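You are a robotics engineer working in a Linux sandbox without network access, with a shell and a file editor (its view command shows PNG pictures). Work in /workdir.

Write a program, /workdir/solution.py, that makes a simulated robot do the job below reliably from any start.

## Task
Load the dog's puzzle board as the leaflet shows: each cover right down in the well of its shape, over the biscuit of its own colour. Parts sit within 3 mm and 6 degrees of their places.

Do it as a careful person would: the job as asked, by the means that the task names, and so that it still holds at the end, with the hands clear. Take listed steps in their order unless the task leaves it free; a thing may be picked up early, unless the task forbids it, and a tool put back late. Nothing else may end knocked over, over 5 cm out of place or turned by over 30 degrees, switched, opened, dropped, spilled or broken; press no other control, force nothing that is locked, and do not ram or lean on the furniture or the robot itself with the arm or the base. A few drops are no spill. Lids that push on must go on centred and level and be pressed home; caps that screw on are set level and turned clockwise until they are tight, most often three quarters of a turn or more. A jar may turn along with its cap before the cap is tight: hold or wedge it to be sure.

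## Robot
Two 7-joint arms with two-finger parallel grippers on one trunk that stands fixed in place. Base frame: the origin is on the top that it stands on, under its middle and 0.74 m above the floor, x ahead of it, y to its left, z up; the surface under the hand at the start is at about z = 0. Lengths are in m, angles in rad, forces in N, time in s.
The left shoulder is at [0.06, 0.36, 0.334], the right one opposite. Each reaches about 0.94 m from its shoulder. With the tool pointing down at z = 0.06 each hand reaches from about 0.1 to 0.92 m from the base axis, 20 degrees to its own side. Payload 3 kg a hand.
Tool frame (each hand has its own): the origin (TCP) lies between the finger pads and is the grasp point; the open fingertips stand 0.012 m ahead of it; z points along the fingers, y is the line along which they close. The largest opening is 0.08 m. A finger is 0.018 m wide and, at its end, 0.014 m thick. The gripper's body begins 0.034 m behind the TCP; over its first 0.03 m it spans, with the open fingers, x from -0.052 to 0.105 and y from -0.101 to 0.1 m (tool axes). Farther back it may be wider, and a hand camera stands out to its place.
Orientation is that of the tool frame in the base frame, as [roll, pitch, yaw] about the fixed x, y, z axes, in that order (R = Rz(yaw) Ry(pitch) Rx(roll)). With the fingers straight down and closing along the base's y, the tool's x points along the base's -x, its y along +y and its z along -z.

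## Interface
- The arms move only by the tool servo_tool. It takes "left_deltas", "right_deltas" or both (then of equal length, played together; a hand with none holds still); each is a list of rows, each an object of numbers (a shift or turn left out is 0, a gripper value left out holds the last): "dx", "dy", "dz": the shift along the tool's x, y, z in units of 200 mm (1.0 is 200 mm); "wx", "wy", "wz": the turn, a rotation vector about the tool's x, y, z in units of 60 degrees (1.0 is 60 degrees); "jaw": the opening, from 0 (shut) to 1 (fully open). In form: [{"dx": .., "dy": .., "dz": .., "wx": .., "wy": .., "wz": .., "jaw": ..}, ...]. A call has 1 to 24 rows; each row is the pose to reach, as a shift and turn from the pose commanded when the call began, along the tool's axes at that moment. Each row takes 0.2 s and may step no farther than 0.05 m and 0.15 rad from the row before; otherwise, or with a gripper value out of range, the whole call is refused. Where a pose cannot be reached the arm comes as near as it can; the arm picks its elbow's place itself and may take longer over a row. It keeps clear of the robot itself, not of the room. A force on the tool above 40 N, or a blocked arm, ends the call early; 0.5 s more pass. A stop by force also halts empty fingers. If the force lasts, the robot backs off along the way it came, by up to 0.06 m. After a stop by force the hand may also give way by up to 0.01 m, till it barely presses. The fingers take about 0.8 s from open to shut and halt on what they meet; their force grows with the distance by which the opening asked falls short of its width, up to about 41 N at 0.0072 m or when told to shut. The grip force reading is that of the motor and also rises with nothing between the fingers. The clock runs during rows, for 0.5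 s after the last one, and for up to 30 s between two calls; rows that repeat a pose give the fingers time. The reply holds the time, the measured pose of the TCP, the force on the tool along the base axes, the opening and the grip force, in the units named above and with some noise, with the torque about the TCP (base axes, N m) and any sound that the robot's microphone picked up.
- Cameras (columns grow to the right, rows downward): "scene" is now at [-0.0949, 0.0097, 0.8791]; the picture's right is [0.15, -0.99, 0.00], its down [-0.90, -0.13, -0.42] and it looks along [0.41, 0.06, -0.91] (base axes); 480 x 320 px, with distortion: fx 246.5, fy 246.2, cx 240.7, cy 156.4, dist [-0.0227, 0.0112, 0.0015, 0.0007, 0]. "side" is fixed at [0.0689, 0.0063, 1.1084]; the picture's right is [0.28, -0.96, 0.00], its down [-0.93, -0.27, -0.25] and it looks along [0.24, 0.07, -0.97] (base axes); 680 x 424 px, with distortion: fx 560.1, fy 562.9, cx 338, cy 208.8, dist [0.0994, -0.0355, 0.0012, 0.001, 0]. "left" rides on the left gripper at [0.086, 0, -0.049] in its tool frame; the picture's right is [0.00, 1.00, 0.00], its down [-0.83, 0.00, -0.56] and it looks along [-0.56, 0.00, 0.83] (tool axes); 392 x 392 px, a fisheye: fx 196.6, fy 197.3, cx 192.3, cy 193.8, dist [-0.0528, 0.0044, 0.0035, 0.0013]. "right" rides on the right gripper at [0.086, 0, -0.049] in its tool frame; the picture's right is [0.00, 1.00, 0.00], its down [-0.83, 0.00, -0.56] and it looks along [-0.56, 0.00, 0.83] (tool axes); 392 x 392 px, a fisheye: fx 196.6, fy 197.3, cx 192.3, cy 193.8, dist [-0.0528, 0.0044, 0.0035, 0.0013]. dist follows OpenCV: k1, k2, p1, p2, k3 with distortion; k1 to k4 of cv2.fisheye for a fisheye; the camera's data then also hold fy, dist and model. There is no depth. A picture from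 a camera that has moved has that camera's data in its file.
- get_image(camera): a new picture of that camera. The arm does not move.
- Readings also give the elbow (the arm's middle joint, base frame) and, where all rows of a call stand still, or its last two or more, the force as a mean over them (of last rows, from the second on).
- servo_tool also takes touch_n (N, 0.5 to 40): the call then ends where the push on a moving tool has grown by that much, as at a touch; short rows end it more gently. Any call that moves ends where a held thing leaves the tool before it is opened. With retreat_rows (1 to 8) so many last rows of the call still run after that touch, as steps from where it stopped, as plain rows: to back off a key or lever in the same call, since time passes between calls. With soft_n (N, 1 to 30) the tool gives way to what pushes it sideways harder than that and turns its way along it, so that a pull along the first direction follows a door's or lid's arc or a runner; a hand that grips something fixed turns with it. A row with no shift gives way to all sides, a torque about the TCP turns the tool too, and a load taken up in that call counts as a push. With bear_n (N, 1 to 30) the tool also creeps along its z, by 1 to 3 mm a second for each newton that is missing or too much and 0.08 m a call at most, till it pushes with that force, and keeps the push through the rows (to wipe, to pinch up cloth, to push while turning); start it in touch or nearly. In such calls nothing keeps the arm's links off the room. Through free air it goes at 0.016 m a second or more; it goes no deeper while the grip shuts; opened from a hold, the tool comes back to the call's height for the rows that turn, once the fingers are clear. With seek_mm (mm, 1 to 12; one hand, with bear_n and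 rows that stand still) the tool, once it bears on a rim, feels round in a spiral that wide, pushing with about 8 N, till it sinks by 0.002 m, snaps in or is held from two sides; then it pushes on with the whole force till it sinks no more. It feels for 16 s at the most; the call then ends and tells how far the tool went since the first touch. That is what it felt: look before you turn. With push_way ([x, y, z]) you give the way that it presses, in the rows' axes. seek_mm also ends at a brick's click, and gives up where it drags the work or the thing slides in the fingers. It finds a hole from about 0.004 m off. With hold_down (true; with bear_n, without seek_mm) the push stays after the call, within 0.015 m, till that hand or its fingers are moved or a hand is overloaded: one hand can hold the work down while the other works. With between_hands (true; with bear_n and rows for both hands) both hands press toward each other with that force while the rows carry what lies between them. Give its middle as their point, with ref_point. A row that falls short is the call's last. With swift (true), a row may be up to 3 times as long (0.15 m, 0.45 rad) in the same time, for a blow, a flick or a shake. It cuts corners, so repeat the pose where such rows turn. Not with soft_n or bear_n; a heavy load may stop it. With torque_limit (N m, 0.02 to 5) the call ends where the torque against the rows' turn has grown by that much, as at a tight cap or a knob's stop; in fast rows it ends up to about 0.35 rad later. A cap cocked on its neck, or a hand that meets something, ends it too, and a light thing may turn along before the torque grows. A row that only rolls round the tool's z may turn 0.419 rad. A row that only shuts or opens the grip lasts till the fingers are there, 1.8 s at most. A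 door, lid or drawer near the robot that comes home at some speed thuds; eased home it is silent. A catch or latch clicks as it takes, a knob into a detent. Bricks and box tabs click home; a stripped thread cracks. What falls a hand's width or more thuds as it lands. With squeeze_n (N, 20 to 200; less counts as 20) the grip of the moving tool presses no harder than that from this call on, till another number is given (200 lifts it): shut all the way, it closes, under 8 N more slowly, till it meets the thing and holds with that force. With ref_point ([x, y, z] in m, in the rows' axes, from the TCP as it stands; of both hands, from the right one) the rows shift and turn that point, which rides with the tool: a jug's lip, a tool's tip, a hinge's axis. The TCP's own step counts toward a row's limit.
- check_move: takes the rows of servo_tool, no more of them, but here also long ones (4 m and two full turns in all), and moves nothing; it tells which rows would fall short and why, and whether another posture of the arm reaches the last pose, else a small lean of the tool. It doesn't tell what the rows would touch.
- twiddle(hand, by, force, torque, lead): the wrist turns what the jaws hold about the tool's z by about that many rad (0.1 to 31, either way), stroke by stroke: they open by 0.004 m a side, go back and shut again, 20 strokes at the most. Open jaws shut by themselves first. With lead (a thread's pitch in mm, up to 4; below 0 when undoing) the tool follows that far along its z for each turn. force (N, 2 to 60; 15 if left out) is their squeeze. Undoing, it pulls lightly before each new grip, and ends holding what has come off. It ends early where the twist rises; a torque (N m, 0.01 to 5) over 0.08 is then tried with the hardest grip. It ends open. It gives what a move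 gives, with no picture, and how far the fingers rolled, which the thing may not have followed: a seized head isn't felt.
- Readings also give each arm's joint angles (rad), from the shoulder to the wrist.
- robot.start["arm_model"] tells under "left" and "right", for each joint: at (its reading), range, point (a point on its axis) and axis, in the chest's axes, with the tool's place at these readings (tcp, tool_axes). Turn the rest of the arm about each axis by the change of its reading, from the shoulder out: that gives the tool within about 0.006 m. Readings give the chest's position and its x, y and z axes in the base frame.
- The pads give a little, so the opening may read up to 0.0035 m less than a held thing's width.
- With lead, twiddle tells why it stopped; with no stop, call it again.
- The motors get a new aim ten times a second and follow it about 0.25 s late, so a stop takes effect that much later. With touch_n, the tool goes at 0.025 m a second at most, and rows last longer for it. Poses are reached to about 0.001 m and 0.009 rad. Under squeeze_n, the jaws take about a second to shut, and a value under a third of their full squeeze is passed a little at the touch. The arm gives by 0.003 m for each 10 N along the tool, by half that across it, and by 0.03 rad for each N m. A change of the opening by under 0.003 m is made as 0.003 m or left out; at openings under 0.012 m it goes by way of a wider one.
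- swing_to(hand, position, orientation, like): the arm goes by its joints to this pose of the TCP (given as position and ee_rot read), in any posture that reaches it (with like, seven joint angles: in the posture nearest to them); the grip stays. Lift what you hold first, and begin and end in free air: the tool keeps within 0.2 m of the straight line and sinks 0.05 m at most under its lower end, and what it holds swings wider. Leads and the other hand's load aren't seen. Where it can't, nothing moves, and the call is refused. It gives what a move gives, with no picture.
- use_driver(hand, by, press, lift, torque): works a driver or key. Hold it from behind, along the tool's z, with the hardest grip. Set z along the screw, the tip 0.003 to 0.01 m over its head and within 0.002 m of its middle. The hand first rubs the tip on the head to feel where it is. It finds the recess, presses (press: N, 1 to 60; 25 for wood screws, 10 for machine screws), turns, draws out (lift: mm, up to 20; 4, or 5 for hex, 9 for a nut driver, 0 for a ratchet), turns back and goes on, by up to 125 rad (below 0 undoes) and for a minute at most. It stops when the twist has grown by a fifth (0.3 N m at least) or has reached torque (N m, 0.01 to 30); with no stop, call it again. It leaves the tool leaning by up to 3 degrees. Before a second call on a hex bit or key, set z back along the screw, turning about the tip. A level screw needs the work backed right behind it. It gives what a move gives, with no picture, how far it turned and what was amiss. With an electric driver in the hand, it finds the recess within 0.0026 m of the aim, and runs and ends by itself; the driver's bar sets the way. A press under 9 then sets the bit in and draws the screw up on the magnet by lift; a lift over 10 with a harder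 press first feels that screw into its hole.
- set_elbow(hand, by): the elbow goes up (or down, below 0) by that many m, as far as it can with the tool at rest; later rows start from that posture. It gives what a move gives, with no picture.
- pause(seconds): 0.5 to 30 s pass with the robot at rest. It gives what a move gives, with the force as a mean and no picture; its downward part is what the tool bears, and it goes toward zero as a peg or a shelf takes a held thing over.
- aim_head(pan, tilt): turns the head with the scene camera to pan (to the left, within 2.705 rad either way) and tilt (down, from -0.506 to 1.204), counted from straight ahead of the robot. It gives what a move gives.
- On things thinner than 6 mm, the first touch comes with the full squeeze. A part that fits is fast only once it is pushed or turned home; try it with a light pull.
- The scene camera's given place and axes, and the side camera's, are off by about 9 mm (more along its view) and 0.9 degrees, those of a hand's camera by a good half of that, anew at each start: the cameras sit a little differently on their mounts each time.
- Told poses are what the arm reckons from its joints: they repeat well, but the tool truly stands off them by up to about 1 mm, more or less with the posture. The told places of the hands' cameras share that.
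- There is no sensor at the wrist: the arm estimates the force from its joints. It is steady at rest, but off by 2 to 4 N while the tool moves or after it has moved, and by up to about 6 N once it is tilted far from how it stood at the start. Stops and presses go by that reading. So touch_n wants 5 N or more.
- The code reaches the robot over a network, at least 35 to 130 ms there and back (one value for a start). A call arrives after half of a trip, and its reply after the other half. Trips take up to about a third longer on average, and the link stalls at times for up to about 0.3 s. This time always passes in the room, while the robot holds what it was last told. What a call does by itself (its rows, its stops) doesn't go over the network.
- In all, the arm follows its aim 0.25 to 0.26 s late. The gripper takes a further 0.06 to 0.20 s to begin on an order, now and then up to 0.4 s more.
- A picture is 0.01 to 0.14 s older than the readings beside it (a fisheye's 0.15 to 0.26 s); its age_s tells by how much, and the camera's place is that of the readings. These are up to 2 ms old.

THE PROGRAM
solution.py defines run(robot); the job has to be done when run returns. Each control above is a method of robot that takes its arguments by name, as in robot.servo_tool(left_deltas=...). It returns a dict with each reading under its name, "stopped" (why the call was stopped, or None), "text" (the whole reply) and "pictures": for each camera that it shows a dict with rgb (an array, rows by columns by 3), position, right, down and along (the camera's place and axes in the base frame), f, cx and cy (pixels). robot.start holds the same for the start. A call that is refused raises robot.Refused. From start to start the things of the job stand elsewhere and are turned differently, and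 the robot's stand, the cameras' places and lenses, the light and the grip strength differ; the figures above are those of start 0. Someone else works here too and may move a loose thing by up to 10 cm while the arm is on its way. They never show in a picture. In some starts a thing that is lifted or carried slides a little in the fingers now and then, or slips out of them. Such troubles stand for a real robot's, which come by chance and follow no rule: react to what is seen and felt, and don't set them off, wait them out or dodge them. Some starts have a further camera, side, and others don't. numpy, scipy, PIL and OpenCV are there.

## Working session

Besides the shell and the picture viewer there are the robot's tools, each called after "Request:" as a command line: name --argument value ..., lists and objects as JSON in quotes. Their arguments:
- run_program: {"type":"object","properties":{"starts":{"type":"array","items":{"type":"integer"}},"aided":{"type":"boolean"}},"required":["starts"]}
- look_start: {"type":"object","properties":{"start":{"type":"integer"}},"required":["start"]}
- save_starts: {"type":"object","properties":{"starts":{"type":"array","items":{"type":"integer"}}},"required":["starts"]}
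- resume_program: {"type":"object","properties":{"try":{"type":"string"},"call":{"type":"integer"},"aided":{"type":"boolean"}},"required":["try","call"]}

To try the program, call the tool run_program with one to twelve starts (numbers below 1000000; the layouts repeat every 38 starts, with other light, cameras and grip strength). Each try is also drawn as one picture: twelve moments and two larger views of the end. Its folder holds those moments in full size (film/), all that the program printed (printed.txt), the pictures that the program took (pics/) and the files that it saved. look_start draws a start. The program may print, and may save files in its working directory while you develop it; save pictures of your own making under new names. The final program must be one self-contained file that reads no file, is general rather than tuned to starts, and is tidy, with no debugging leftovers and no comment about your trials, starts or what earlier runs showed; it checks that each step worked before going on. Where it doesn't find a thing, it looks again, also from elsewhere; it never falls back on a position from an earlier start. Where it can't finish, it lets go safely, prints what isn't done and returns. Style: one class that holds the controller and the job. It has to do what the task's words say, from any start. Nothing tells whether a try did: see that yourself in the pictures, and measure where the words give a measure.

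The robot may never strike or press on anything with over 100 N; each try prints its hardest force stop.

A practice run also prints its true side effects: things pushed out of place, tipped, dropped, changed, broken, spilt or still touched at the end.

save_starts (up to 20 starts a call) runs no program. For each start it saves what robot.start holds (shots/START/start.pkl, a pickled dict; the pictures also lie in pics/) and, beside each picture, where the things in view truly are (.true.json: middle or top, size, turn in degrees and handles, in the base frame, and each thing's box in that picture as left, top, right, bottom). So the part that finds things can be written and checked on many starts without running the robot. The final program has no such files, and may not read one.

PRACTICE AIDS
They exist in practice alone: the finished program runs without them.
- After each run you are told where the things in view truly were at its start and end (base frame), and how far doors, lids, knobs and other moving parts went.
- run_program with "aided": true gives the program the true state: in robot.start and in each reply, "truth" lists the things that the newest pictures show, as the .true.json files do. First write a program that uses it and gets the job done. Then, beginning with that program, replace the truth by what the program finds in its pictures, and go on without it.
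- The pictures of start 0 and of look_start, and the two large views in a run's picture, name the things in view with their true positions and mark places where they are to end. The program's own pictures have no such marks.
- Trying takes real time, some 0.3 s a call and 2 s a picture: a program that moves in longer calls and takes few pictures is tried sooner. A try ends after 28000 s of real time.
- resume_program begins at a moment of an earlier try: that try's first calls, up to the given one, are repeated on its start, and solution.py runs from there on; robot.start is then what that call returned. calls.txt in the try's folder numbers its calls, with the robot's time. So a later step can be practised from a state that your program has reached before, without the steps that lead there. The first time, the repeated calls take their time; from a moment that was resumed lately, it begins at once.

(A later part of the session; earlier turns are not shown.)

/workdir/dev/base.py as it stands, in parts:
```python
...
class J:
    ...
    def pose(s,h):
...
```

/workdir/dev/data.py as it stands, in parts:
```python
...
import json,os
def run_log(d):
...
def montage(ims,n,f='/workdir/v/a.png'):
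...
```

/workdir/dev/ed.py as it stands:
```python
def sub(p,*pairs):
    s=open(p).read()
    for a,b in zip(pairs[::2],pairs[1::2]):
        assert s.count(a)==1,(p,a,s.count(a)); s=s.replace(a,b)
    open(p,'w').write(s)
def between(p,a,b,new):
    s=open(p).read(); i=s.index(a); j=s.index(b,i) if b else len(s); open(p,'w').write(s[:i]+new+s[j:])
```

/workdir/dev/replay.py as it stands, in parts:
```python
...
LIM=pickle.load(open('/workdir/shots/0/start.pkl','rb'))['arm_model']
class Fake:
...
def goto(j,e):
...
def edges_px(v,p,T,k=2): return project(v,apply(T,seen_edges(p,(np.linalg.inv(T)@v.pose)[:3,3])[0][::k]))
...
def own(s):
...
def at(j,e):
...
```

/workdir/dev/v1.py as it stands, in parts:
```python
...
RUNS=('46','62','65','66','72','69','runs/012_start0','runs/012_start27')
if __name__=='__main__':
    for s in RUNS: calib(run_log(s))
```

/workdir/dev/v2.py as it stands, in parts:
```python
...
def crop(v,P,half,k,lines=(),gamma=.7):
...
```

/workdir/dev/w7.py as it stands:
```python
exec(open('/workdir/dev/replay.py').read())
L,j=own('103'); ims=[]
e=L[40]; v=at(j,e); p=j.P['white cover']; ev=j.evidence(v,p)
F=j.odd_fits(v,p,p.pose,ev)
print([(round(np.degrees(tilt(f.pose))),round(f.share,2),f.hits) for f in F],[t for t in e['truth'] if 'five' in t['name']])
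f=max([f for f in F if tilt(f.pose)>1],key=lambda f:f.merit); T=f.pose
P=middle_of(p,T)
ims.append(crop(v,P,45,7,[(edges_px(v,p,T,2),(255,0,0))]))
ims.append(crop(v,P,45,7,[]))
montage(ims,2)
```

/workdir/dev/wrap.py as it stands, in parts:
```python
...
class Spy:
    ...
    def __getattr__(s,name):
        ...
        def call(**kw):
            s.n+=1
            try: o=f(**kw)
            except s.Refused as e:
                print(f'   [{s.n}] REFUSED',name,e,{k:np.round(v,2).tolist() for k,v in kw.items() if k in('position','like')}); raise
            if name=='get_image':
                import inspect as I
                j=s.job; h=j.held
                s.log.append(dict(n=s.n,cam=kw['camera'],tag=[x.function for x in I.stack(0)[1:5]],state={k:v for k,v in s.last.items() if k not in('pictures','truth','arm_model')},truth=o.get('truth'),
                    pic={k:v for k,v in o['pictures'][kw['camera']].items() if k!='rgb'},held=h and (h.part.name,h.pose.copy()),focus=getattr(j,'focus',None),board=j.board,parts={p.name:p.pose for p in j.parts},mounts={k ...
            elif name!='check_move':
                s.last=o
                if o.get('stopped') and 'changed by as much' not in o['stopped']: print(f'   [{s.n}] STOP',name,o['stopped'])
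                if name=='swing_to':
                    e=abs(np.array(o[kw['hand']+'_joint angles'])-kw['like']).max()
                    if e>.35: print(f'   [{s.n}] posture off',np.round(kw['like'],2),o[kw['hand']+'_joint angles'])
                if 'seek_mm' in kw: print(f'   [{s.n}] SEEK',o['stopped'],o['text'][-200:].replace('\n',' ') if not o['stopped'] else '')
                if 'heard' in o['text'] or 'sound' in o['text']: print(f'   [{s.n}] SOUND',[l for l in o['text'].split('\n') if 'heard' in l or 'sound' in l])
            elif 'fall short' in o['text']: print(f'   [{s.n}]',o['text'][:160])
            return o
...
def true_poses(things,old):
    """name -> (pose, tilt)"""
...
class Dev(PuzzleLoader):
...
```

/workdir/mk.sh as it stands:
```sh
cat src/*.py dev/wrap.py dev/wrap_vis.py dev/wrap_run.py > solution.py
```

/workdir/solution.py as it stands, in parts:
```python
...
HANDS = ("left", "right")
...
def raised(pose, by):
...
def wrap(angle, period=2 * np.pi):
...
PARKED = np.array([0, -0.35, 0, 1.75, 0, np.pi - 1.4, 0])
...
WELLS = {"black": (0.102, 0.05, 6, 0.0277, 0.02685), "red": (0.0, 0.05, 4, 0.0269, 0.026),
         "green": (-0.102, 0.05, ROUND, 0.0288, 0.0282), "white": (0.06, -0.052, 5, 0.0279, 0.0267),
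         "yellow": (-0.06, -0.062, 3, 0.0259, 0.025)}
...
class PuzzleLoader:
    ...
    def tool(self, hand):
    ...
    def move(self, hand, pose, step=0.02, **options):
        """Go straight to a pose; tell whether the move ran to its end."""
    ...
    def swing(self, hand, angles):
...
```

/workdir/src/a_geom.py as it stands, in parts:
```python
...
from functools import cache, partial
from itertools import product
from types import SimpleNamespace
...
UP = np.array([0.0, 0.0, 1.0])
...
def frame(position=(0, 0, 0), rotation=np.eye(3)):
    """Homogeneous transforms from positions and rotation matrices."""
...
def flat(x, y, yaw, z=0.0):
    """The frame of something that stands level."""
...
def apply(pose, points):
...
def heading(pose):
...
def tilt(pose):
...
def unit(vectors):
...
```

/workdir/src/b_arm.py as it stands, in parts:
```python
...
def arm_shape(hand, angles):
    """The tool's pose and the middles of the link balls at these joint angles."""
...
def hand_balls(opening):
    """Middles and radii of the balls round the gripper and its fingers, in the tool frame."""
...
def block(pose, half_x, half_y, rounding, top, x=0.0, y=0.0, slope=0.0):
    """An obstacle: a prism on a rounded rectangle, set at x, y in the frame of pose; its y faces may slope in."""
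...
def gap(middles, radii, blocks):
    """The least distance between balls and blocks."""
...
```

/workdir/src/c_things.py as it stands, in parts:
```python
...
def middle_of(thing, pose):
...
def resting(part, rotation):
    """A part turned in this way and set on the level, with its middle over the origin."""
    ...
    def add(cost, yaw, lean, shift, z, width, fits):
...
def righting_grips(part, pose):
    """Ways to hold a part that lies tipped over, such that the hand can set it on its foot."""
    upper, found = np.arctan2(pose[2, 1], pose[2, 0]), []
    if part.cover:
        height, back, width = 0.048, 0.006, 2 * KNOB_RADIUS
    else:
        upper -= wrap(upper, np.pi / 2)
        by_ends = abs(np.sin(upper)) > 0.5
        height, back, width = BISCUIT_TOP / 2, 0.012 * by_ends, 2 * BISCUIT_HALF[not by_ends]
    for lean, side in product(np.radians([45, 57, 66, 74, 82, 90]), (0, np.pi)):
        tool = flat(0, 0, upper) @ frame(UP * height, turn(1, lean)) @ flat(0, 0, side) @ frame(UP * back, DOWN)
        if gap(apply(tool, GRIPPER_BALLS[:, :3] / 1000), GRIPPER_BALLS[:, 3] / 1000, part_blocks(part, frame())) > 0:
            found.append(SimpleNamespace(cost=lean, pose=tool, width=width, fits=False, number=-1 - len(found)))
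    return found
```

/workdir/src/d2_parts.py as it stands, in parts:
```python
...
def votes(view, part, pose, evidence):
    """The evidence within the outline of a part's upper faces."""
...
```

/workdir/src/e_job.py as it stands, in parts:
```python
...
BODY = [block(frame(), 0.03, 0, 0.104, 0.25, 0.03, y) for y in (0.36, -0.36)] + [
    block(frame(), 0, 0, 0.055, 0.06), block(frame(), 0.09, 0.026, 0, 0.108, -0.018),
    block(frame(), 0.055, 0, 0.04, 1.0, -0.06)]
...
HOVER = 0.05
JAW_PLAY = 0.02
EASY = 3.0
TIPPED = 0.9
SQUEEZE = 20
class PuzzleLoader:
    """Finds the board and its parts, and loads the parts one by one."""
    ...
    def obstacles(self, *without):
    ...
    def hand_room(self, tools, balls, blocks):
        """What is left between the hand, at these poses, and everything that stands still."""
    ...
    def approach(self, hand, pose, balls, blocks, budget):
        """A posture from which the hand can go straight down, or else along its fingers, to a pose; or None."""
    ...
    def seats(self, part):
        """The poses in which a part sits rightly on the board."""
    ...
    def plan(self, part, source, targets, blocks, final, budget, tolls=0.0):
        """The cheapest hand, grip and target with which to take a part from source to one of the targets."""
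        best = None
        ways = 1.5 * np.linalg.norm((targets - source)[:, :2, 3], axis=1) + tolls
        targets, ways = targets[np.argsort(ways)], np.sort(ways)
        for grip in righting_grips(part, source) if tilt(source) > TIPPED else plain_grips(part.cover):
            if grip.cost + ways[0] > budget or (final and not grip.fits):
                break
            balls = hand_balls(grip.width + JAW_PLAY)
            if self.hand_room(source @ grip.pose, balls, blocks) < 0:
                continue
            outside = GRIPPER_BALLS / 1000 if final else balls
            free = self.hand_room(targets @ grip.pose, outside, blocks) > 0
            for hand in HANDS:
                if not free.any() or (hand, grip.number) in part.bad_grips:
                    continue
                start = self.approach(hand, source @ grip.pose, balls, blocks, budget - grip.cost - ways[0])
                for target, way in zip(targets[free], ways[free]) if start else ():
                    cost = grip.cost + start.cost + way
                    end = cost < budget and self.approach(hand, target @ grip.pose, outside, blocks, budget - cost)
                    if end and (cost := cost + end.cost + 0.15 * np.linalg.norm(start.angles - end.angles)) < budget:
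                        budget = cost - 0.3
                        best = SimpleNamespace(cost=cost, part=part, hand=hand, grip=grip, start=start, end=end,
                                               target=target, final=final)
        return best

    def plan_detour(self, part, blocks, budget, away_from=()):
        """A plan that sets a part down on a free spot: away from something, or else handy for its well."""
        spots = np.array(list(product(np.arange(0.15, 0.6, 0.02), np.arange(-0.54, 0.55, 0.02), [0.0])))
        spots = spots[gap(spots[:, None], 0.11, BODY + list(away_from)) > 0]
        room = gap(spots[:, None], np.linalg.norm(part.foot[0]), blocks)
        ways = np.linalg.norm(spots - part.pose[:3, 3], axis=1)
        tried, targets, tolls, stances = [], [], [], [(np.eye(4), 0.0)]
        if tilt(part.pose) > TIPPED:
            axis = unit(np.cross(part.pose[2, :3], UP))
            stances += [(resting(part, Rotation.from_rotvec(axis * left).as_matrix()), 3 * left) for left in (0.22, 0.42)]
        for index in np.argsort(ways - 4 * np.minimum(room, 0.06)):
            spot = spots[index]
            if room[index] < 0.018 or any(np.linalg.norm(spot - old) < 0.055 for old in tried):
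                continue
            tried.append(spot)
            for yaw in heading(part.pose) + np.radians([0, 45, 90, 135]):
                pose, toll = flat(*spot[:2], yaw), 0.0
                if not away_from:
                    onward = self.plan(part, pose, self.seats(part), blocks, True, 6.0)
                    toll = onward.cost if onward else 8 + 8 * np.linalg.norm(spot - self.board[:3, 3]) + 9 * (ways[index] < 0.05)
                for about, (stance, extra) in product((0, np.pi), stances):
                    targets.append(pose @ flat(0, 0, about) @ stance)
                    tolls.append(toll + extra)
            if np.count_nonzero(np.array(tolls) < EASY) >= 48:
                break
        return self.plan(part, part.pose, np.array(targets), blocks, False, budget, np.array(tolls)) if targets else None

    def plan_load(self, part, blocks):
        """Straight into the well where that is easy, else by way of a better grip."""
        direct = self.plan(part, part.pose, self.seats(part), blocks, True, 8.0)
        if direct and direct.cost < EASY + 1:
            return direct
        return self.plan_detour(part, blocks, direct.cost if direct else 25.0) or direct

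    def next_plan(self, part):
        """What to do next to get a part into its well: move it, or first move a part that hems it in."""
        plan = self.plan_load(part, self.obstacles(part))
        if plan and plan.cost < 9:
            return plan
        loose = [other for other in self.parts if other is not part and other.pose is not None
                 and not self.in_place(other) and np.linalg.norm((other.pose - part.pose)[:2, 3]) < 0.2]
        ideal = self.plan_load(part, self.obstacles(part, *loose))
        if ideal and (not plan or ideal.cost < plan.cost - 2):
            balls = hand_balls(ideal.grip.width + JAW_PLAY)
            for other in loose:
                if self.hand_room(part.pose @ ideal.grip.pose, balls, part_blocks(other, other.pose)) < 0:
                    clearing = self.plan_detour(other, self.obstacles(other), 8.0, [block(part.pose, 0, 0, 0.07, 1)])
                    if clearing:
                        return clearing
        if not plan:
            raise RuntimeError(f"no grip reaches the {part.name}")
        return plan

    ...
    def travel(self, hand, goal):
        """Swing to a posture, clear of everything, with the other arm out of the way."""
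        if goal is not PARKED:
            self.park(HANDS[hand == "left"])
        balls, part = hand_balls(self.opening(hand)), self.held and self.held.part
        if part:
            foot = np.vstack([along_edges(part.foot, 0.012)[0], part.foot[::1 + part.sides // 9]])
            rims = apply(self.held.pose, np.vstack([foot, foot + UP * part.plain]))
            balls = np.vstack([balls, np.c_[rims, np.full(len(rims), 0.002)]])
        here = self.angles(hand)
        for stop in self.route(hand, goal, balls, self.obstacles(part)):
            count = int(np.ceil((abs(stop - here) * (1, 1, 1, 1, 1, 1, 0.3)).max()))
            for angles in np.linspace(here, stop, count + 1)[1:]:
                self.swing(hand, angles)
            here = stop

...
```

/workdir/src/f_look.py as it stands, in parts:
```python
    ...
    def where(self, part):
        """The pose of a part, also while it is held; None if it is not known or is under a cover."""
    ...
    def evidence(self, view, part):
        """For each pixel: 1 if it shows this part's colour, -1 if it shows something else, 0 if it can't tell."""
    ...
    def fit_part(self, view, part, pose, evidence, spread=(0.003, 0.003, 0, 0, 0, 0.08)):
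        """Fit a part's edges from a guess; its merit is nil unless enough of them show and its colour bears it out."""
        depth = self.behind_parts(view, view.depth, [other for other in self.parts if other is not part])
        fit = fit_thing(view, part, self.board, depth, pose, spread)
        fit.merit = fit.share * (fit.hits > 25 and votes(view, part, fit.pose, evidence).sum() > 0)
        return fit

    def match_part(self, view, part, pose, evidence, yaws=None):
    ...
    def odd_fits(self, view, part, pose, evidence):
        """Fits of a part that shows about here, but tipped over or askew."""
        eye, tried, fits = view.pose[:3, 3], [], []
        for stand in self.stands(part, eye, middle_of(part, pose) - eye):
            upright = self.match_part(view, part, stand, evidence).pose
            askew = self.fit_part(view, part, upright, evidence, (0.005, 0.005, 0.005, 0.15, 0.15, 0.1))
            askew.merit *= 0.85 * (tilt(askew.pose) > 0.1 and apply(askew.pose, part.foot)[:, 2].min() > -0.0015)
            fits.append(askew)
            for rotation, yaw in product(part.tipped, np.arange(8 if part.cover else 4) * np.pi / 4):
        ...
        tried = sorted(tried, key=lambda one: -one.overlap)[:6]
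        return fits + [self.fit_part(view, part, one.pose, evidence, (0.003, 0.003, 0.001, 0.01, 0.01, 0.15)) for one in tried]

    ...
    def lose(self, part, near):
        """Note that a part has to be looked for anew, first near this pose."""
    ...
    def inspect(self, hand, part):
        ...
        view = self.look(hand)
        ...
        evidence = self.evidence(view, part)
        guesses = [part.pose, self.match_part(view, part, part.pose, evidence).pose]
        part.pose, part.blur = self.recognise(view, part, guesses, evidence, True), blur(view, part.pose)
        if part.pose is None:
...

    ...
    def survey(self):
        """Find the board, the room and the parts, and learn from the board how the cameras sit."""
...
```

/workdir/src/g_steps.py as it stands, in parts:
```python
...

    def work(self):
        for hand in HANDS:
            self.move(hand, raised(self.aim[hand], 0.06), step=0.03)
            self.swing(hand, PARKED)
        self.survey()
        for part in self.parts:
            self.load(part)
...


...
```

View /workdir/v/a.png

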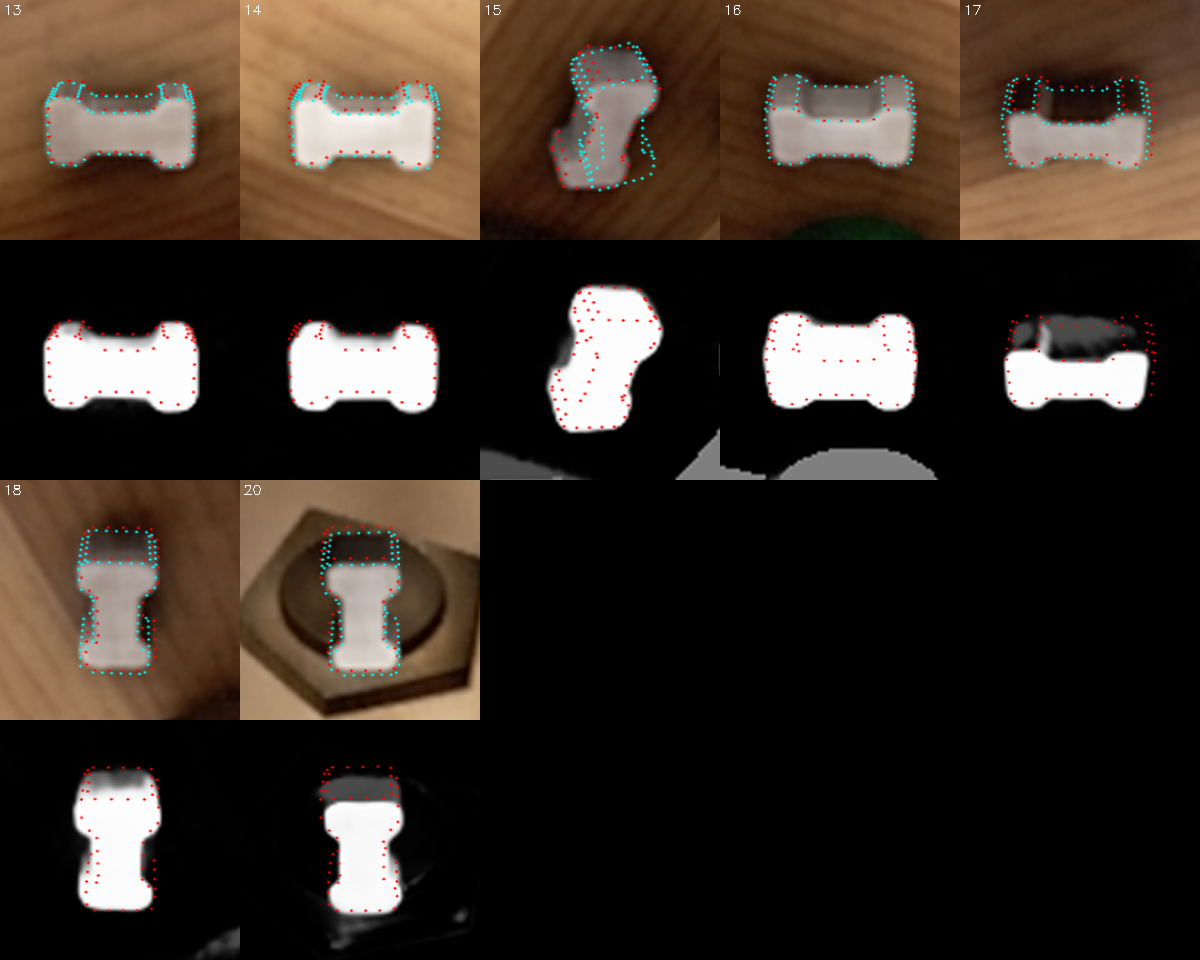

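```bash
cd /workdir; export OMP_NUM_THREADS=1; python - <<'E'
exec(open('dev/ed.py').read())
sub('src/f_look.py','''        guesses = [part.pose, self.match_part(view, part, part.pose, evidence).pose]
''','''        rough = self.match_part(view, part, part.pose, evidence).pose
        guesses = [part.pose, self.match_part(view, part, rough, evidence).pose]
''')
sub('dev/wrap.py',"board=j.board,parts=","board=j.board,room=list(j.room),parts=")
E
cat > dev/mkres.py <<'E'
exec(open('/workdir/dev/replay.py').read())
L,j=own(sys.argv[1]); e=L[int(sys.argv[2])]
S=dict(board=e['board'].tolist(),room=[r.tolist() for r in e.get('room') or j.room],mounts={k:v.tolist() for k,v in e['mounts'].items()},parts={k:v is not None and v.tolist() for k,v in e['parts'].items()},range=np.array(LIM['right']['range']).tolist())
os.system('sh mk.sh')
open('solution.py','a').write(f'''
S={S!r}
_init=Dev.__init__
def init(s,robot):
    robot.start=dict(robot.start,arm_model=dict(right=dict(range=S['range']))); _init(s,robot)
    s.board=np.array(S['board']); s.room=list(np.array(S['room'])); s.mounts={{k:np.array(v) for k,v in S['mounts'].items()}}
    for p in s.parts:
        if S['parts'][p.name]: p.pose=np.array(S['parts'][p.name]); p.blur=.001
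        else: s.lose(p,s.tool('left'))
Dev.__init__=init
Dev.begin=lambda s:None
''')
E
python - <<'E'
exec(open('/workdir/dev/ed.py').read())
sub('/workdir/src/g_steps.py','''    def work(self):
        for hand in HANDS:
            self.move(hand, raised(self.aim[hand], 0.06), step=0.03)
            self.swing(hand, PARKED)
        self.survey()
''','''    def begin(self):
        for hand in HANDS:
            self.move(hand, raised(self.aim[hand], 0.06), step=0.03)
            self.swing(hand, PARKED)
        self.survey()

    def work(self):
        self.begin()
''')
E
python dev/mkres.py 103 39; tail -12 solution.py | cut -c1-200
```

```text
        print('cpu',round(time.process_time()-t0),'calls',spy.n,'pics',len(spy.log))

S={'board': [[0.013154894519604452, 0.9999134706314232, 0.0, 0.3817732744926566], [-0.9999134706314232, 0.013154894519604452, 0.0, -0.00504141435634364], [0.0, 0.0, 1.0, 0.0], [0.0, 0.0, 0.0, 1.0]], '
_init=Dev.__init__
def init(s,robot):
    robot.start=dict(robot.start,arm_model=dict(right=dict(range=S['range']))); _init(s,robot)
    s.board=np.array(S['board']); s.room=list(np.array(S['room'])); s.mounts={k:np.array(v) for k,v in S['mounts'].items()}
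    for p in s.parts:
        if S['parts'][p.name]: p.pose=np.array(S['parts'][p.name]); p.blur=.001
        else: s.lose(p,s.tool('left'))
Dev.__init__=init
Dev.begin=lambda s:None
```

Request:
resume_program --try "017_start103" --call 258 --aided true

```text
start 103: the program ran to its end; ended at 440 s after 68 calls; force stops 0; side effects: none; picture: runs/018_start103/film.png
truly, at the start (base frame, m): puzzle board middle [0.385, -0.005, 0.013], turned -88.0 degrees; bone biscuit middle [0.2, -0.231, 0.008], turned -79.0 degrees; round cover middle [0.42, 0.202, 0.028], turned -88.0 degrees; bone biscuit middle [0.176, 0.088, 0.008], turned 68.0 degrees; square cover middle [0.355, -0.271, 0.028], turned -52.0 degrees; bone biscuit middle [0.166, -0.314, 0.008], turned -51.0 degrees; six-sided cover middle [0.402, 0.299, 0.028], turned -93.0 degrees; bone biscuit middle [0.234, -0.117, 0.008], turned 157.0 degrees; three-sided cover middle [0.39, -0.445, 0.028], turned 144.0 degrees; bone biscuit middle [0.249, 0.223, 0.008], turned -27.0 degrees; five-sided cover middle [0.407, 0.463, 0.028], turned 64.0 degrees; dog toys carton middle [0.615, 0.45, 0.045], turned -93.0 degrees; leaflet middle [0.619, 0.007, 0.133], turned -90.0 degrees; dog leads carton middle [0.62, -0.44, 0.045], turned -88.0 degrees
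truly, at the end (base frame, m): puzzle board middle [0.384, -0.005, 0.013], turned -88.0 degrees; bone biscuit middle [0.431, 0.099, 0.016], turned -89.0 degrees; round cover middle [0.431, 0.099, 0.044], turned -178.0 degrees; bone biscuit middle [0.435, -0.004, 0.016], turned -89.0 degrees; square cover middle [0.434, -0.004, 0.044], turned 1.0 degrees; bone biscuit middle [0.438, -0.104, 0.016], turned -89.0 degrees; six-sided cover middle [0.437, -0.106, 0.044], turned 152.0 degrees; bone biscuit middle [0.32, 0.054, 0.016], turned -89.0 degrees; three-sided cover middle [0.315, 0.043, 0.044], turned 152.0 degrees; bone biscuit middle [0.335, -0.066, 0.016], turned -89.0 degrees; five-sided cover middle [0.331, 0.342, 0.024], turned -174.0 degrees
no grip reaches the white cover
no grip reaches the white cover
no grip reaches the white cover
no grip reaches the white cover
no grip reaches the white cover
no grip reaches the white cover
the yellow cover slipped out of the fingers
Not in place: white cover
cpu 118 calls 68 pics 11
```

```bash
cd /workdir; cut -c1-170 runs/018_start103/dev.txt | uniq -c | head -40
```

```text
      1    [2] SEARCH white cover 1 pics [0.334 0.343 0.   ] [ 0.331  0.345 -0.025]
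      1 [2] t=313 white cover right final=True cost 1.6 lean 0 w22 sh0
      1    [7] p1 inspect ODD est tilt 123 true 122 [0.331 0.342 0.024] centre err [ 1.1 -1.7  4.8] share 0.8
      1 [7] t=319 white cover left final=False cost 5.8 lean 90 w22 sh6
      1    [13] p2 inspect NOT SEEN (array([ 0.331,  0.345, -0.025]), 122)
      1 the white cover is no longer where it was
      1    [16] SEARCH white cover 1 pics [0.334 0.343 0.   ] [ 0.331  0.345 -0.025]
      1 [16] t=343 white cover right final=True cost 1.6 lean 0 w22 sh0
      1    [21] p4 inspect ODD est tilt 123 true 122 [0.331 0.342 0.024] centre err [ 1.1 -2.1  5. ] share 0.84
      1 [21] t=351 white cover left final=False cost 5.8 lean 90 w22 sh6
      1    [25] REFUSED swing_to it found no way there; nothing moved {'position': [0.35, 0.35, 0.07], 'like': [-0.34, 0.14, 0.24, 2.72, 0.33, 0.82, -2.92]}
      1 it found no way there; nothing moved
     10 no grip reaches the white cover
      1 [25] t=362 yellow cover right final=True cost 1.7 lean 0 w22 sh0
      1    [30] p5 inspect share 0.8 err [ 0.   0.4  0.  -0.6] tilt 0
      1    [36] STOP swing_to stopped (right hand): the held thing left the tool; the commanded pose is now the measured one
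      1 the yellow cover slipped out of the fingers
      1    [40] SEARCH yellow cover 1 pics [ 0.46  -0.225  0.   ] [ 0.466 -0.22   0.   ]
      1 [40] t=409 yellow cover right final=True cost 1.1 lean 0 w22 sh0
      1    [45] p7 inspect share 0.77 err [-0.2  1.   0.  -0.5] tilt 0
      1 [45] t=414 yellow cover right final=True cost 1.0 lean 0 w22 sh0
      1    [49] p8 inspect share 0.87 err [-0.3  1.2  0.  -0.6] tilt 0
      1    [59] p9 sight [ 1.3  0.4  2.7 -0.6  0.4] 0.73 board [ 0.9 -0.3] 0.85 true [ 0.6 -1.   4.4 -0.3] 0
      1    [62] down: left 4.4 [1.8, -0.1, 1.6] opening 0.0207
      1    [66] p10 inspect SEAT est [ 1.1  0.5  0.  -0.1] ok=True true [0.9 1.2 0.  0. ] share 0.79 err [-0.   0.5  0.  -1.1] tilt 0
      1 Not in place: white cover
```

```bash
cd /workdir; export OMP_NUM_THREADS=1; cat > dev/w9.py <<'E'
exec(open('/workdir/dev/replay.py').read())
def own2(d):
    L=run_log(d); known={}
    for e in L:
        T=true_poses(e['truth'] or [],known); known.update(T); e['T']=T; e['known']=dict(known)
    j=PuzzleLoader(Fake(L[0])); j.mounts=L[-1]['mounts']; j.room=L[-1]['room']; j.P={p.name:p for p in j.parts}
    return L,j
if __name__=='__main__':
    L,j=own2('runs/018_start103'); ims=[]
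    e=L[2]; v=at(j,e); p=j.P['white cover']; ev=j.evidence(v,p)
    f=j.fit_part(v,p,p.pose,ev); print(f.share,f.hits,f.merit,np.round(j.tool('left'),2))
    F=j.odd_fits(v,p,p.pose,ev); print([(round(np.degrees(tilt(f.pose))),round(f.share,2),int(f.hits)) for f in F])
    ims.append(cv2.resize(v.rgb.astype(np.uint8),(500,500))); ims.append(crop(v,middle_of(p,p.pose),125,2,[(edges_px(v,p,p.pose,2),(255,0,0)),(edges_px(v,p,f.pose,2),(0,255,255))]))
    montage(ims,2)
E
python dev/w9.py; sed -n 1,5p dev/v1.py | cut -c1-250; grep -n "def run_log" -A8 dev/*.py | cut -c1-220 | head -12
```

```text
0.6888888888888889 310 0.0 [[ 0.7  0.6 -0.4  0.3]
 [ 0.5 -0.8 -0.3  0.3]
 [-0.5  0.  -0.8  0.1]
 [ 0.   0.   0.   1. ]]
[(14, np.float64(0.37), 179), (91, np.float64(0.36), 126), (121, np.float64(0.36), 148), (91, np.float64(0.33), 108), (121, np.float64(0.24), 83), (90, np.float64(0.19), 72), (90, np.float64(0.21), 78)]
exec(open('/workdir/dev/data.py').read())
import time
from truth import layout
def base_balls():
    return np.array([(x,s*.36,z,r) for s in(1,-1) for x,z,r in((.06,.02,.078),(.06,.09,.066),(0,0,.1),(-.04,0,.1))])
dev/data.py:4:def run_log(d):
dev/data.py-5-    d=d if os.path.isdir(d) else glob.glob(f'/workdir/runs/*_start{d}')[-1]
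dev/data.py-6-    L=pickle.load(open(d+'/log.pkl','rb')); F=[f for f in sorted(glob.glob(d+'/pics/*.png')) if not os.path.basename(f).startswith('000')]
dev/data.py-7-    assert len(F)==len(L),(len(F),len(L))
dev/data.py-8-    for e,f in zip(L,F): e['file']=f; e['pic']['rgb']=cv2.imread(f)[...,::-1].copy()
dev/data.py-9-    return L
dev/data.py-10-def montage(ims,n,f='/workdir/v/a.png'):
dev/data.py-11-    ims=list(ims); ims+=[0*ims[0]]*(-len(ims)%n)
dev/data.py-12-    cv2.imwrite(f,np.vstack([np.hstack(ims[i:i+n]) for i in range(0,len(ims),n)])[...,::-1])
```

View /workdir/v/a.png

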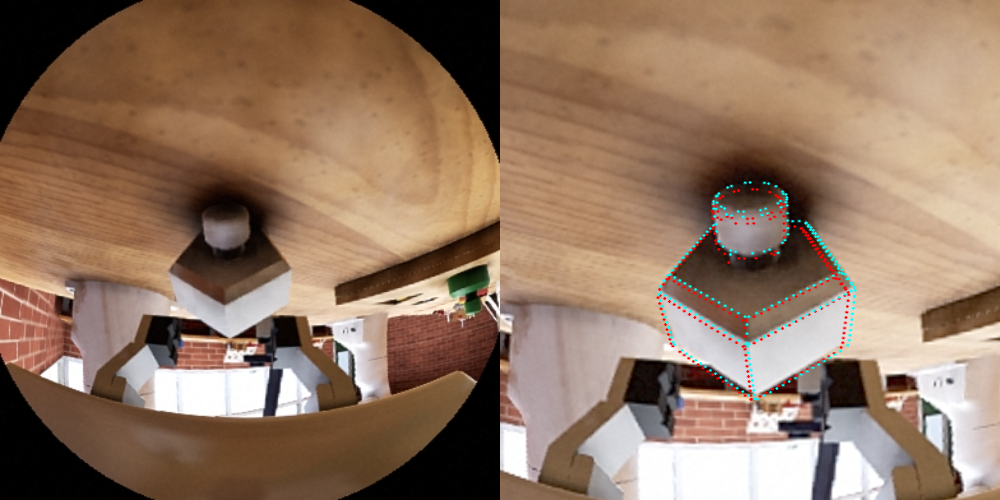

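```bash
cd /workdir; export OMP_NUM_THREADS=1; python - <<'E'
exec(open('dev/ed.py').read())
sub('src/f_look.py','''        fit.merit = fit.share * (fit.hits > 25 and votes(view, part, fit.pose, evidence).sum() > 0)
''','''        said = votes(view, part, fit.pose, evidence)
        fit.merit = fit.share * (fit.hits > 25 and np.maximum(said, said * (0.2 if tilt(pose) > TIPPED else 1)).sum() > 0)
''','(0.003, 0.003, 0.001, 0.01, 0.01, 0.15)','(0.003, 0.003, 0, 0, 0, 0.15)')
E
python dev/w7.py | cut -c1-200; python dev/w9.py | head -1
cat > dev/x1.py <<'E'
exec(open('/workdir/dev/w9.py').read().rsplit("\nif __name__",1)[0])
L,j=own('104'); e=L[8]; goto(j,e); j.held=None; j.board=e['board']
rng=np.random.default_rng(1); kind=sys.argv[1]; k=int(sys.argv[2]); out=[]
for n in range(int(sys.argv[3])):
    p=j.P[rng.choice(list(WELLS))+' '+kind]; idx=[q.name for q in j.parts].index(p.name)
    for i,q in enumerate(j.parts): q.pose=j.board@q.seat if i<idx else L[7]['known'][q.name]
    B=j.obstacles(p)+BODY
    while True:
        x,y,az=rng.uniform((.18,-.42,-np.pi),(.48,.42,np.pi))
        if gap(np.array([[x,y,0]]),.045 if p.cover else .025,B)>0: break
    p.pose=flat(x,y,az)@resting(p,p.tipped[k]); t0=time.time()
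    try: pl=j.next_plan(p); r=f'{pl.part.name==p.name} {pl.hand} c{pl.cost:.1f} lean {np.degrees(pl.grip.cost):.0f} rest {np.degrees(tilt(pl.target)):.0f}'
    except RuntimeError: r='NONE'
    out.append((round(np.degrees(np.arctan2(p.pose[1,2],p.pose[0,2]))),f'{p.colour:7}{x:.2f} {y:5.2f} {r} {time.time()-t0:.0f}s'))
for o in sorted(out): print(*o)
print('none',sum('NONE' in o[1] for o in out),'of',len(out))
E
(python dev/x1.py cover 1 24 > /tmp/a.txt &  python dev/x1.py biscuit 0 24 > /tmp/b.txt; wait); cat /tmp/a.txt; tail -25 /tmp/b.txt; grep -l slipped runs/*/dev.txt runs/*/printed.txt
```

```text
0.6888888888888889 310 0.6888888888888889 [[ 0.7  0.6 -0.4  0.3]
-169 green  0.26  0.21 NONE 2s
-164 black  0.33  0.24 False right c2.0 lean 45 rest 0 4s
-147 black  0.37  0.26 True left c7.8 lean 90 rest 24 2s
-133 red    0.21  0.11 True left c6.3 lean 90 rest 24 1s
-118 green  0.18 -0.20 NONE 3s
-118 yellow 0.32  0.33 True right c5.8 lean 74 rest 24 4s
-111 yellow 0.27  0.21 True left c5.4 lean 74 rest 24 1s
-49 black  0.37  0.23 NONE 3s
-45 white  0.30  0.40 True left c6.4 lean 74 rest 24 11s
-43 white  0.36  0.26 NONE 8s
-39 white  0.32 -0.37 False right c1.4 lean 0 rest 0 9s
-24 white  0.22  0.27 True left c5.7 lean 74 rest 24 6s
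-19 white  0.26  0.22 True left c5.5 lean 74 rest 24 6s
-11 white  0.18  0.12 True right c6.0 lean 74 rest 24 4s
-6 white  0.43 -0.32 NONE 3s
9 black  0.35  0.40 NONE 13s
38 yellow 0.24 -0.35 NONE 14s
76 green  0.33  0.40 NONE 9s
77 yellow 0.37  0.26 NONE 3s
80 black  0.19 -0.01 True right c5.2 lean 74 rest 24 1s
100 red    0.29  0.22 False right c2.0 lean 45 rest 0 3s
154 black  0.28  0.16 NONE 3s
162 black  0.30  0.37 NONE 7s
163 white  0.29 -0.33 NONE 5s
none 12 of 24
-176 white  0.30 -0.42 False left c2.9 lean 80 rest 0 1s
-157 white  0.24 -0.18 True right c13.5 lean 74 rest 24 1s
-133 green  0.21  0.11 True right c4.5 lean 74 rest 24 0s
-118 black  0.22 -0.10 NONE 1s
-111 yellow 0.27  0.21 True right c4.0 lean 57 rest 13 0s
-68 red    0.22 -0.23 NONE 0s
-45 black  0.30  0.40 False right c1.8 lean 45 rest 0 1s
-39 green  0.32 -0.37 False left c1.0 lean 0 rest 0 1s
-38 red    0.26 -0.41 False left c3.6 lean 119 rest 0 1s
-6 red    0.43 -0.32 NONE 1s
5 green  0.20 -0.20 True left c4.9 lean 74 rest 24 0s
9 white  0.35  0.40 NONE 1s
20 green  0.24  0.12 True right c3.6 lean 57 rest 13 0s
46 red    0.44  0.30 NONE 0s
52 yellow 0.23 -0.01 NONE 0s
72 green  0.47 -0.30 NONE 1s
80 black  0.19 -0.01 True right c4.3 lean 45 rest 13 0s
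99 yellow 0.31  0.08 True right c3.6 lean 45 rest 13 0s
100 white  0.29  0.22 False right c1.1 lean 0 rest 0 1s
154 green  0.28  0.16 True right c7.5 lean 74 rest 24 0s
162 yellow 0.30  0.37 False right c1.9 lean 45 rest 0 1s
163 green  0.22 -0.08 True right c6.3 lean 57 rest 13 0s
167 red    0.20 -0.01 True right c9.1 lean 74 rest 24 1s
173 black  0.24 -0.09 True left c5.7 lean 45 rest 13 0s
none 7 of 24
runs/016_start62/dev.txt
runs/016_start65/dev.txt
runs/017_start103/dev.txt
runs/018_start103/dev.txt
runs/016_start62/printed.txt
runs/016_start65/printed.txt
runs/017_start103/printed.txt
runs/018_start103/printed.txtTraceback (most recent call last):
  File "/workdir/dev/w7.py", line 3, in <module>
    e=L[40]; v=at(j,e); p=j.P['white cover']; ev=j.evidence(v,p)
      ~^^^^
IndexError: list index out of range
```

```bash
cd /workdir; export OMP_NUM_THREADS=1; python - <<'E'
exec(open('dev/ed.py').read())
between('src/e_job.py','    def plan_detour','    def plan_load','''    def free_spots(self, part, blocks, away_from=()):
        """Places on the bench where a part can be set down, the nearest and roomiest first."""
        spots = np.array(list(product(np.arange(0.15, 0.6, 0.02), np.arange(-0.54, 0.55, 0.02), [0.0])))
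        room = gap(spots[:, None], np.linalg.norm(part.foot[0]), blocks)
        cost = np.linalg.norm(spots - part.pose[:3, 3], axis=1) - 4 * np.minimum(room, 0.06)
        free = (room > 0.018) & (gap(spots[:, None], 0.11, BODY + list(away_from)) > 0)
        while free.any():
            spot = spots[np.where(free, cost, 9).argmin()]
            free &= np.linalg.norm(spots - spot, axis=1) > 0.055
            yield spot

    def stopovers(self, part, blocks):
        """Poses in which a part can stand on the bench, and for each the cost of the way on into its well."""
        poses, tolls = [], []
        for spot in self.free_spots(part, blocks):
            remote = 8 + 8 * np.linalg.norm(spot - self.board[:3, 3]) + 9 * (np.linalg.norm(spot - part.pose[:3, 3]) < 0.05)
            for yaw in heading(part.pose) + np.radians([0, 45, 90, 135]):
                onward = self.plan(part, flat(*spot[:2], yaw), self.seats(part), blocks, True, 6.0)
                poses += [flat(*spot[:2], yaw), flat(*spot[:2], yaw + np.pi)]
                tolls += [onward.cost if onward else remote] * 2
            if np.count_nonzero(np.array(tolls) < EASY) >= 48:
                break
        return np.reshape(poses, (-1, 4, 4)), np.array(tolls)

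    def spins(self, part, spots):
        """A part as it lies, but moved to each of these spots and turned every way."""
        centred = flat(*-middle_of(part, part.pose)[:2], 0) @ part.pose
        return np.reshape([flat(*spot[:2], yaw) @ centred for spot in spots for yaw in np.arange(8) * np.pi / 4], (-1, 4, 4))

    def plan_righting(self, part, blocks):
        """Set a tipped part on its foot, or so nearly that it drops onto it; else first lay it down handier for that."""
        poses, tolls = self.stopovers(part, blocks)
        axis, leans = unit(np.cross(part.pose[2, :3], UP)), np.array([0.15, 0.35, 0.55])
        poses = np.vstack([poses @ resting(part, Rotation.from_rotvec(axis * lean).as_matrix()) for lean in leans])
        tolls = np.add.outer(3 * leans, tolls).ravel()
        plan = self.plan(part, part.pose, poses, blocks, False, 14.0, tolls)
        if plan:
            return plan
        lying = self.spins(part, islice(self.free_spots(part, blocks), 9))
        lying[:, 2, 3] -= apply(part.pose, part.corners)[:, 2].min()
        onward = [self.plan(part, pose, poses, blocks, False, 9.0, tolls) for pose in lying]
        return self.plan(part, part.pose, lying, blocks, False, 25.0, np.array([one.cost if one else 25 for one in onward]))

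''')
between('src/e_job.py','    def plan_load','    def next_plan','''    def plan_load(self, part, blocks):
        """Straight into the well where that is easy, else by way of a better grip."""
        if tilt(part.pose) > TIPPED:
            return self.plan_righting(part, blocks)
        direct = self.plan(part, part.pose, self.seats(part), blocks, True, 8.0)
        if direct and direct.cost < EASY + 1:
            return direct
        poses, tolls = self.stopovers(part, blocks)
        return self.plan(part, part.pose, poses, blocks, False, direct.cost if direct else 25.0, tolls) or direct

    def plan_clearing(self, part, away_from):
        """A plan that moves a part out of the way of another."""
        blocks = self.obstacles(part)
        spots = self.free_spots(part, blocks, [block(away_from.pose, 0, 0, 0.07, 1)])
        return self.plan(part, part.pose, self.spins(part, islice(spots, 20)), blocks, False, 8.0)

''')
sub('src/e_job.py','clearing = self.plan_detour(other, self.obstacles(other), 8.0, [block(part.pose, 0, 0, 0.07, 1)])','clearing = self.plan_clearing(other, part)',
 'if grip.cost + ways[0] > budget or (final and not grip.fits):','if grip.cost + ways.min(initial=np.inf) > budget or (final and not grip.fits):',
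 '''        ways = 1.5 * np.linalg.norm((targets - source)[:, :2, 3], axis=1) + tolls
        targets, ways = targets[np.argsort(ways)], np.sort(ways)
''','''        ways = 1.5 * np.linalg.norm((targets - source)[:, :2, 3], axis=1) + tolls
        order = np.argsort(ways)[:np.count_nonzero(ways < budget)]
        targets, ways = targets[order], ways[order]
''','''            count = int(np.ceil((abs(stop - here) * (1, 1, 1, 1, 1, 1, 0.3)).max()))
''','''            tools = arm_shape(hand, np.linspace(here, stop, 9))[0]
            length = np.linalg.norm(np.diff(tools[:, :3, 3], axis=0), axis=1).sum()
            count = int(np.ceil(max(*abs(stop - here) * (1, 1, 1, 1, 1, 1, 0.3), length / CARRY_STEP if part else 0)))
''','JAW_PLAY = 0.02\n','JAW_PLAY = 0.02\nCARRY_STEP = 0.06\n')
sub('src/a_geom.py','from itertools import product','from itertools import islice, product')
sub('src/c_things.py','np.radians([45, 57, 66, 74, 82, 90])','np.radians([35, 45, 57, 66, 74, 82, 90, 105, 120])','"""Ways to hold a part that lies tipped over, such that the hand can set it on its foot."""','"""Ways to hold a part that lies tipped over: the fingers close along the line about which it tipped."""','cost=lean, pose=tool','cost=lean, pose=tool')
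sub('dev/x1.py',"rest {np.degrees(tilt(pl.target)):.0f}","rest {np.degrees(tilt(pl.target)):.0f}")
E
(python dev/x1.py cover 1 24 > /tmp/a.txt &  python dev/x1.py biscuit 0 24 > /tmp/b.txt; wait); cat /tmp/a.txt; tail -25 /tmp/b.txt
```

```text
-169 green  0.26  0.21 NONE 30s
-164 black  0.33  0.24 True right c7.9 lean 105 rest 32 4s
-147 black  0.37  0.26 True right c6.2 lean 90 rest 20 6s
-133 red    0.21  0.11 True left c6.0 lean 82 rest 32 3s
-118 green  0.18 -0.20 NONE 21s
-118 yellow 0.32  0.33 True right c5.8 lean 74 rest 20 7s
-111 yellow 0.27  0.21 True left c5.1 lean 74 rest 20 3s
-49 black  0.37  0.23 NONE 25s
-45 white  0.30  0.40 True left c6.3 lean 74 rest 20 11s
-43 white  0.36  0.26 NONE 34s
-39 white  0.32 -0.37 False right c1.4 lean 0 rest 0 21s
-24 white  0.22  0.27 True left c5.4 lean 74 rest 20 9s
-19 white  0.26  0.22 True left c5.2 lean 74 rest 20 8s
-11 white  0.18  0.12 True right c5.9 lean 74 rest 20 9s
-6 white  0.43 -0.32 NONE 16s
9 black  0.35  0.40 NONE 25s
38 yellow 0.24 -0.35 True left c6.4 lean 82 rest 32 9s
76 green  0.33  0.40 True left c9.1 lean 105 rest 32 14s
77 yellow 0.37  0.26 NONE 19s
80 black  0.19 -0.01 True right c5.0 lean 74 rest 20 4s
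100 red    0.29  0.22 False right c2.0 lean 45 rest 0 14s
154 black  0.28  0.16 True left c11.7 lean 105 rest 32 10s
162 black  0.30  0.37 NONE 24s
163 white  0.29 -0.33 NONE 22s
none 9 of 24
-176 white  0.30 -0.42 False left c2.9 lean 80 rest 0 10s
-157 white  0.24 -0.18 True left c6.5 lean 82 rest 32 1s
-133 green  0.21  0.11 True left c5.0 lean 57 rest 9 1s
-118 black  0.22 -0.10 True left c6.1 lean 74 rest 32 1s
-111 yellow 0.27  0.21 True right c3.9 lean 57 rest 9 1s
-68 red    0.22 -0.23 True left c7.4 lean 105 rest 90 12s
-45 black  0.30  0.40 False right c1.8 lean 45 rest 0 8s
-39 green  0.32 -0.37 False left c1.0 lean 0 rest 0 8s
-38 red    0.26 -0.41 False left c3.6 lean 119 rest 0 10s
-6 red    0.43 -0.32 True left c7.1 lean 90 rest 90 8s
5 green  0.20 -0.20 True left c5.2 lean 74 rest 32 0s
9 white  0.35  0.40 True left c7.8 lean 74 rest 90 7s
20 green  0.24  0.12 True right c3.9 lean 57 rest 9 1s
46 red    0.44  0.30 NONE 16s
52 yellow 0.23 -0.01 NONE 27s
72 green  0.47 -0.30 True left c6.9 lean 90 rest 90 7s
80 black  0.19 -0.01 True right c4.1 lean 57 rest 9 1s
99 yellow 0.31  0.08 True right c3.9 lean 45 rest 20 1s
100 white  0.29  0.22 True left c8.2 lean 120 rest 90 13s
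154 green  0.28  0.16 True right c4.9 lean 74 rest 32 1s
162 yellow 0.30  0.37 True right c7.2 lean 90 rest 90 7s
163 green  0.22 -0.08 True left c5.4 lean 74 rest 32 1s
167 red    0.20 -0.01 True left c6.4 lean 74 rest 32 1s
173 black  0.24 -0.09 True left c5.6 lean 66 rest 20 1s
none 2 of 24
```

```bash
cd /workdir; export OMP_NUM_THREADS=1; cat > dev/x2.py <<'E'
exec(open('/workdir/dev/w9.py').read().rsplit("\nif __name__",1)[0])
L,j=own('104'); e=L[8]; goto(j,e); j.held=None; j.board=e['board']
rng=np.random.default_rng(1); kind=sys.argv[1]; k=int(sys.argv[2]); out=[]
for n in range(int(sys.argv[3])):
    p=j.P[rng.choice(list(WELLS))+' '+kind]; idx=[q.name for q in j.parts].index(p.name)
    for i,q in enumerate(j.parts): q.pose=j.board@q.seat if i<idx else L[7]['known'][q.name]
    B=j.obstacles(p)+BODY
    while True:
        x,y,az=rng.uniform((.18,-.42,-np.pi),(.48,.42,np.pi))
        if gap(np.array([[x,y,0]]),.045 if p.cover else .025,B)>0: break
    p.pose=flat(x,y,az)@resting(p,p.tipped[k]); r=''
    fixed=j.obstacles(*j.parts[idx:])
    for g in righting_grips(p,p.pose):
        b=hand_balls(g.width+JAW_PLAY); T=p.pose@g.pose
        far=[block(frame((9,9,0)),0,0,0,0)]
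        c='z' if j.hand_room(T,b,far)<0 else 'f' if j.hand_room(T,b,fixed)<0 else 'o' if j.hand_room(T,b,j.obstacles(p))<0 else 'Y' if any(j.approach(h,T,b,j.obstacles(p),20) for h in HANDS) else 'a'
        r+=f" {np.degrees(g.cost):.0f}{'+' if g.pose[2,0]>0 else '-'}{c}"
    out.append((round(np.degrees(np.arctan2(p.pose[1,2],p.pose[0,2]))),f'{p.colour:7}{x:.2f} {y:5.2f} {r}'))
for o in sorted(out):
    if 'Y' not in o[1] or o[0] in(-169,-118,-49,-43,-6,9,77,162,163): print(*o)
E
python dev/x2.py cover 1 24
```

```text
-169 green  0.26  0.21  35+z 35-z 45+z 45-z 57+z 57-z 66+z 66-z 74+z 74-z 82+z 82-a 90+a 90-a 105+a
-118 green  0.18 -0.20  35+z 35-z 45+z 45-z 57+z 57-z 66+z 66-z 74+z 74-z 82+z 82-z 90+z 90-z 105+z
-118 yellow 0.32  0.33  35+z 35-z 45+z 45-z 57+z 57-z 66+z 66-z 74+z 74-Y 82+z 82-Y
-49 black  0.37  0.23  35+z 35-z 45+z 45-z 57+z 57-z 66+z 66-z 74+z 74-f 82+z 82-f 90+f 90-f 105+f
-43 white  0.36  0.26  35+z 35-z 45+z 45-z 57+z 57-z 66+z 66-z 74+z 74-f 82+z 82-f 90+f 90-f
-39 white  0.32 -0.37  35+z 35-z 45+z 45-z 57+z 57-z 66+z 66-z 74+z 74-a 82+z 82-a 90+o 90-a
-6 white  0.43 -0.32  35+z 35-z 45+z 45-z 57+z 57-z 66+z 66-z 74+z 74-f 82+z 82-f 90+f 90-f
9 black  0.35  0.40  35+z 35-z 45+z 45-z 57+z 57-z 66+z 66-z 74+z 74-f 82+z 82-f 90+f 90-a 105+f
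77 yellow 0.37  0.26  35+z 35-z 45+z 45-z 57+z 57-z 66+z 66-z 74+z 74-f 82+z 82-f
100 red    0.29  0.22  35+z 35-z 45+z 45-z 57+z 57-z 66+z 66-z 74+z 74-o 82+z 82-o 90+o 90-o
162 black  0.30  0.37  35+z 35-z 45+z 45-z 57+z 57-z 66+z 66-z 74+z 74-o 82+z 82-o 90+o 90-o 105+o
163 white  0.29 -0.33  35+z 35-z 45+z 45-z 57+z 57-z 66+z 66-z 74+z 74-a 82+z 82-a 90+a 90-a
```

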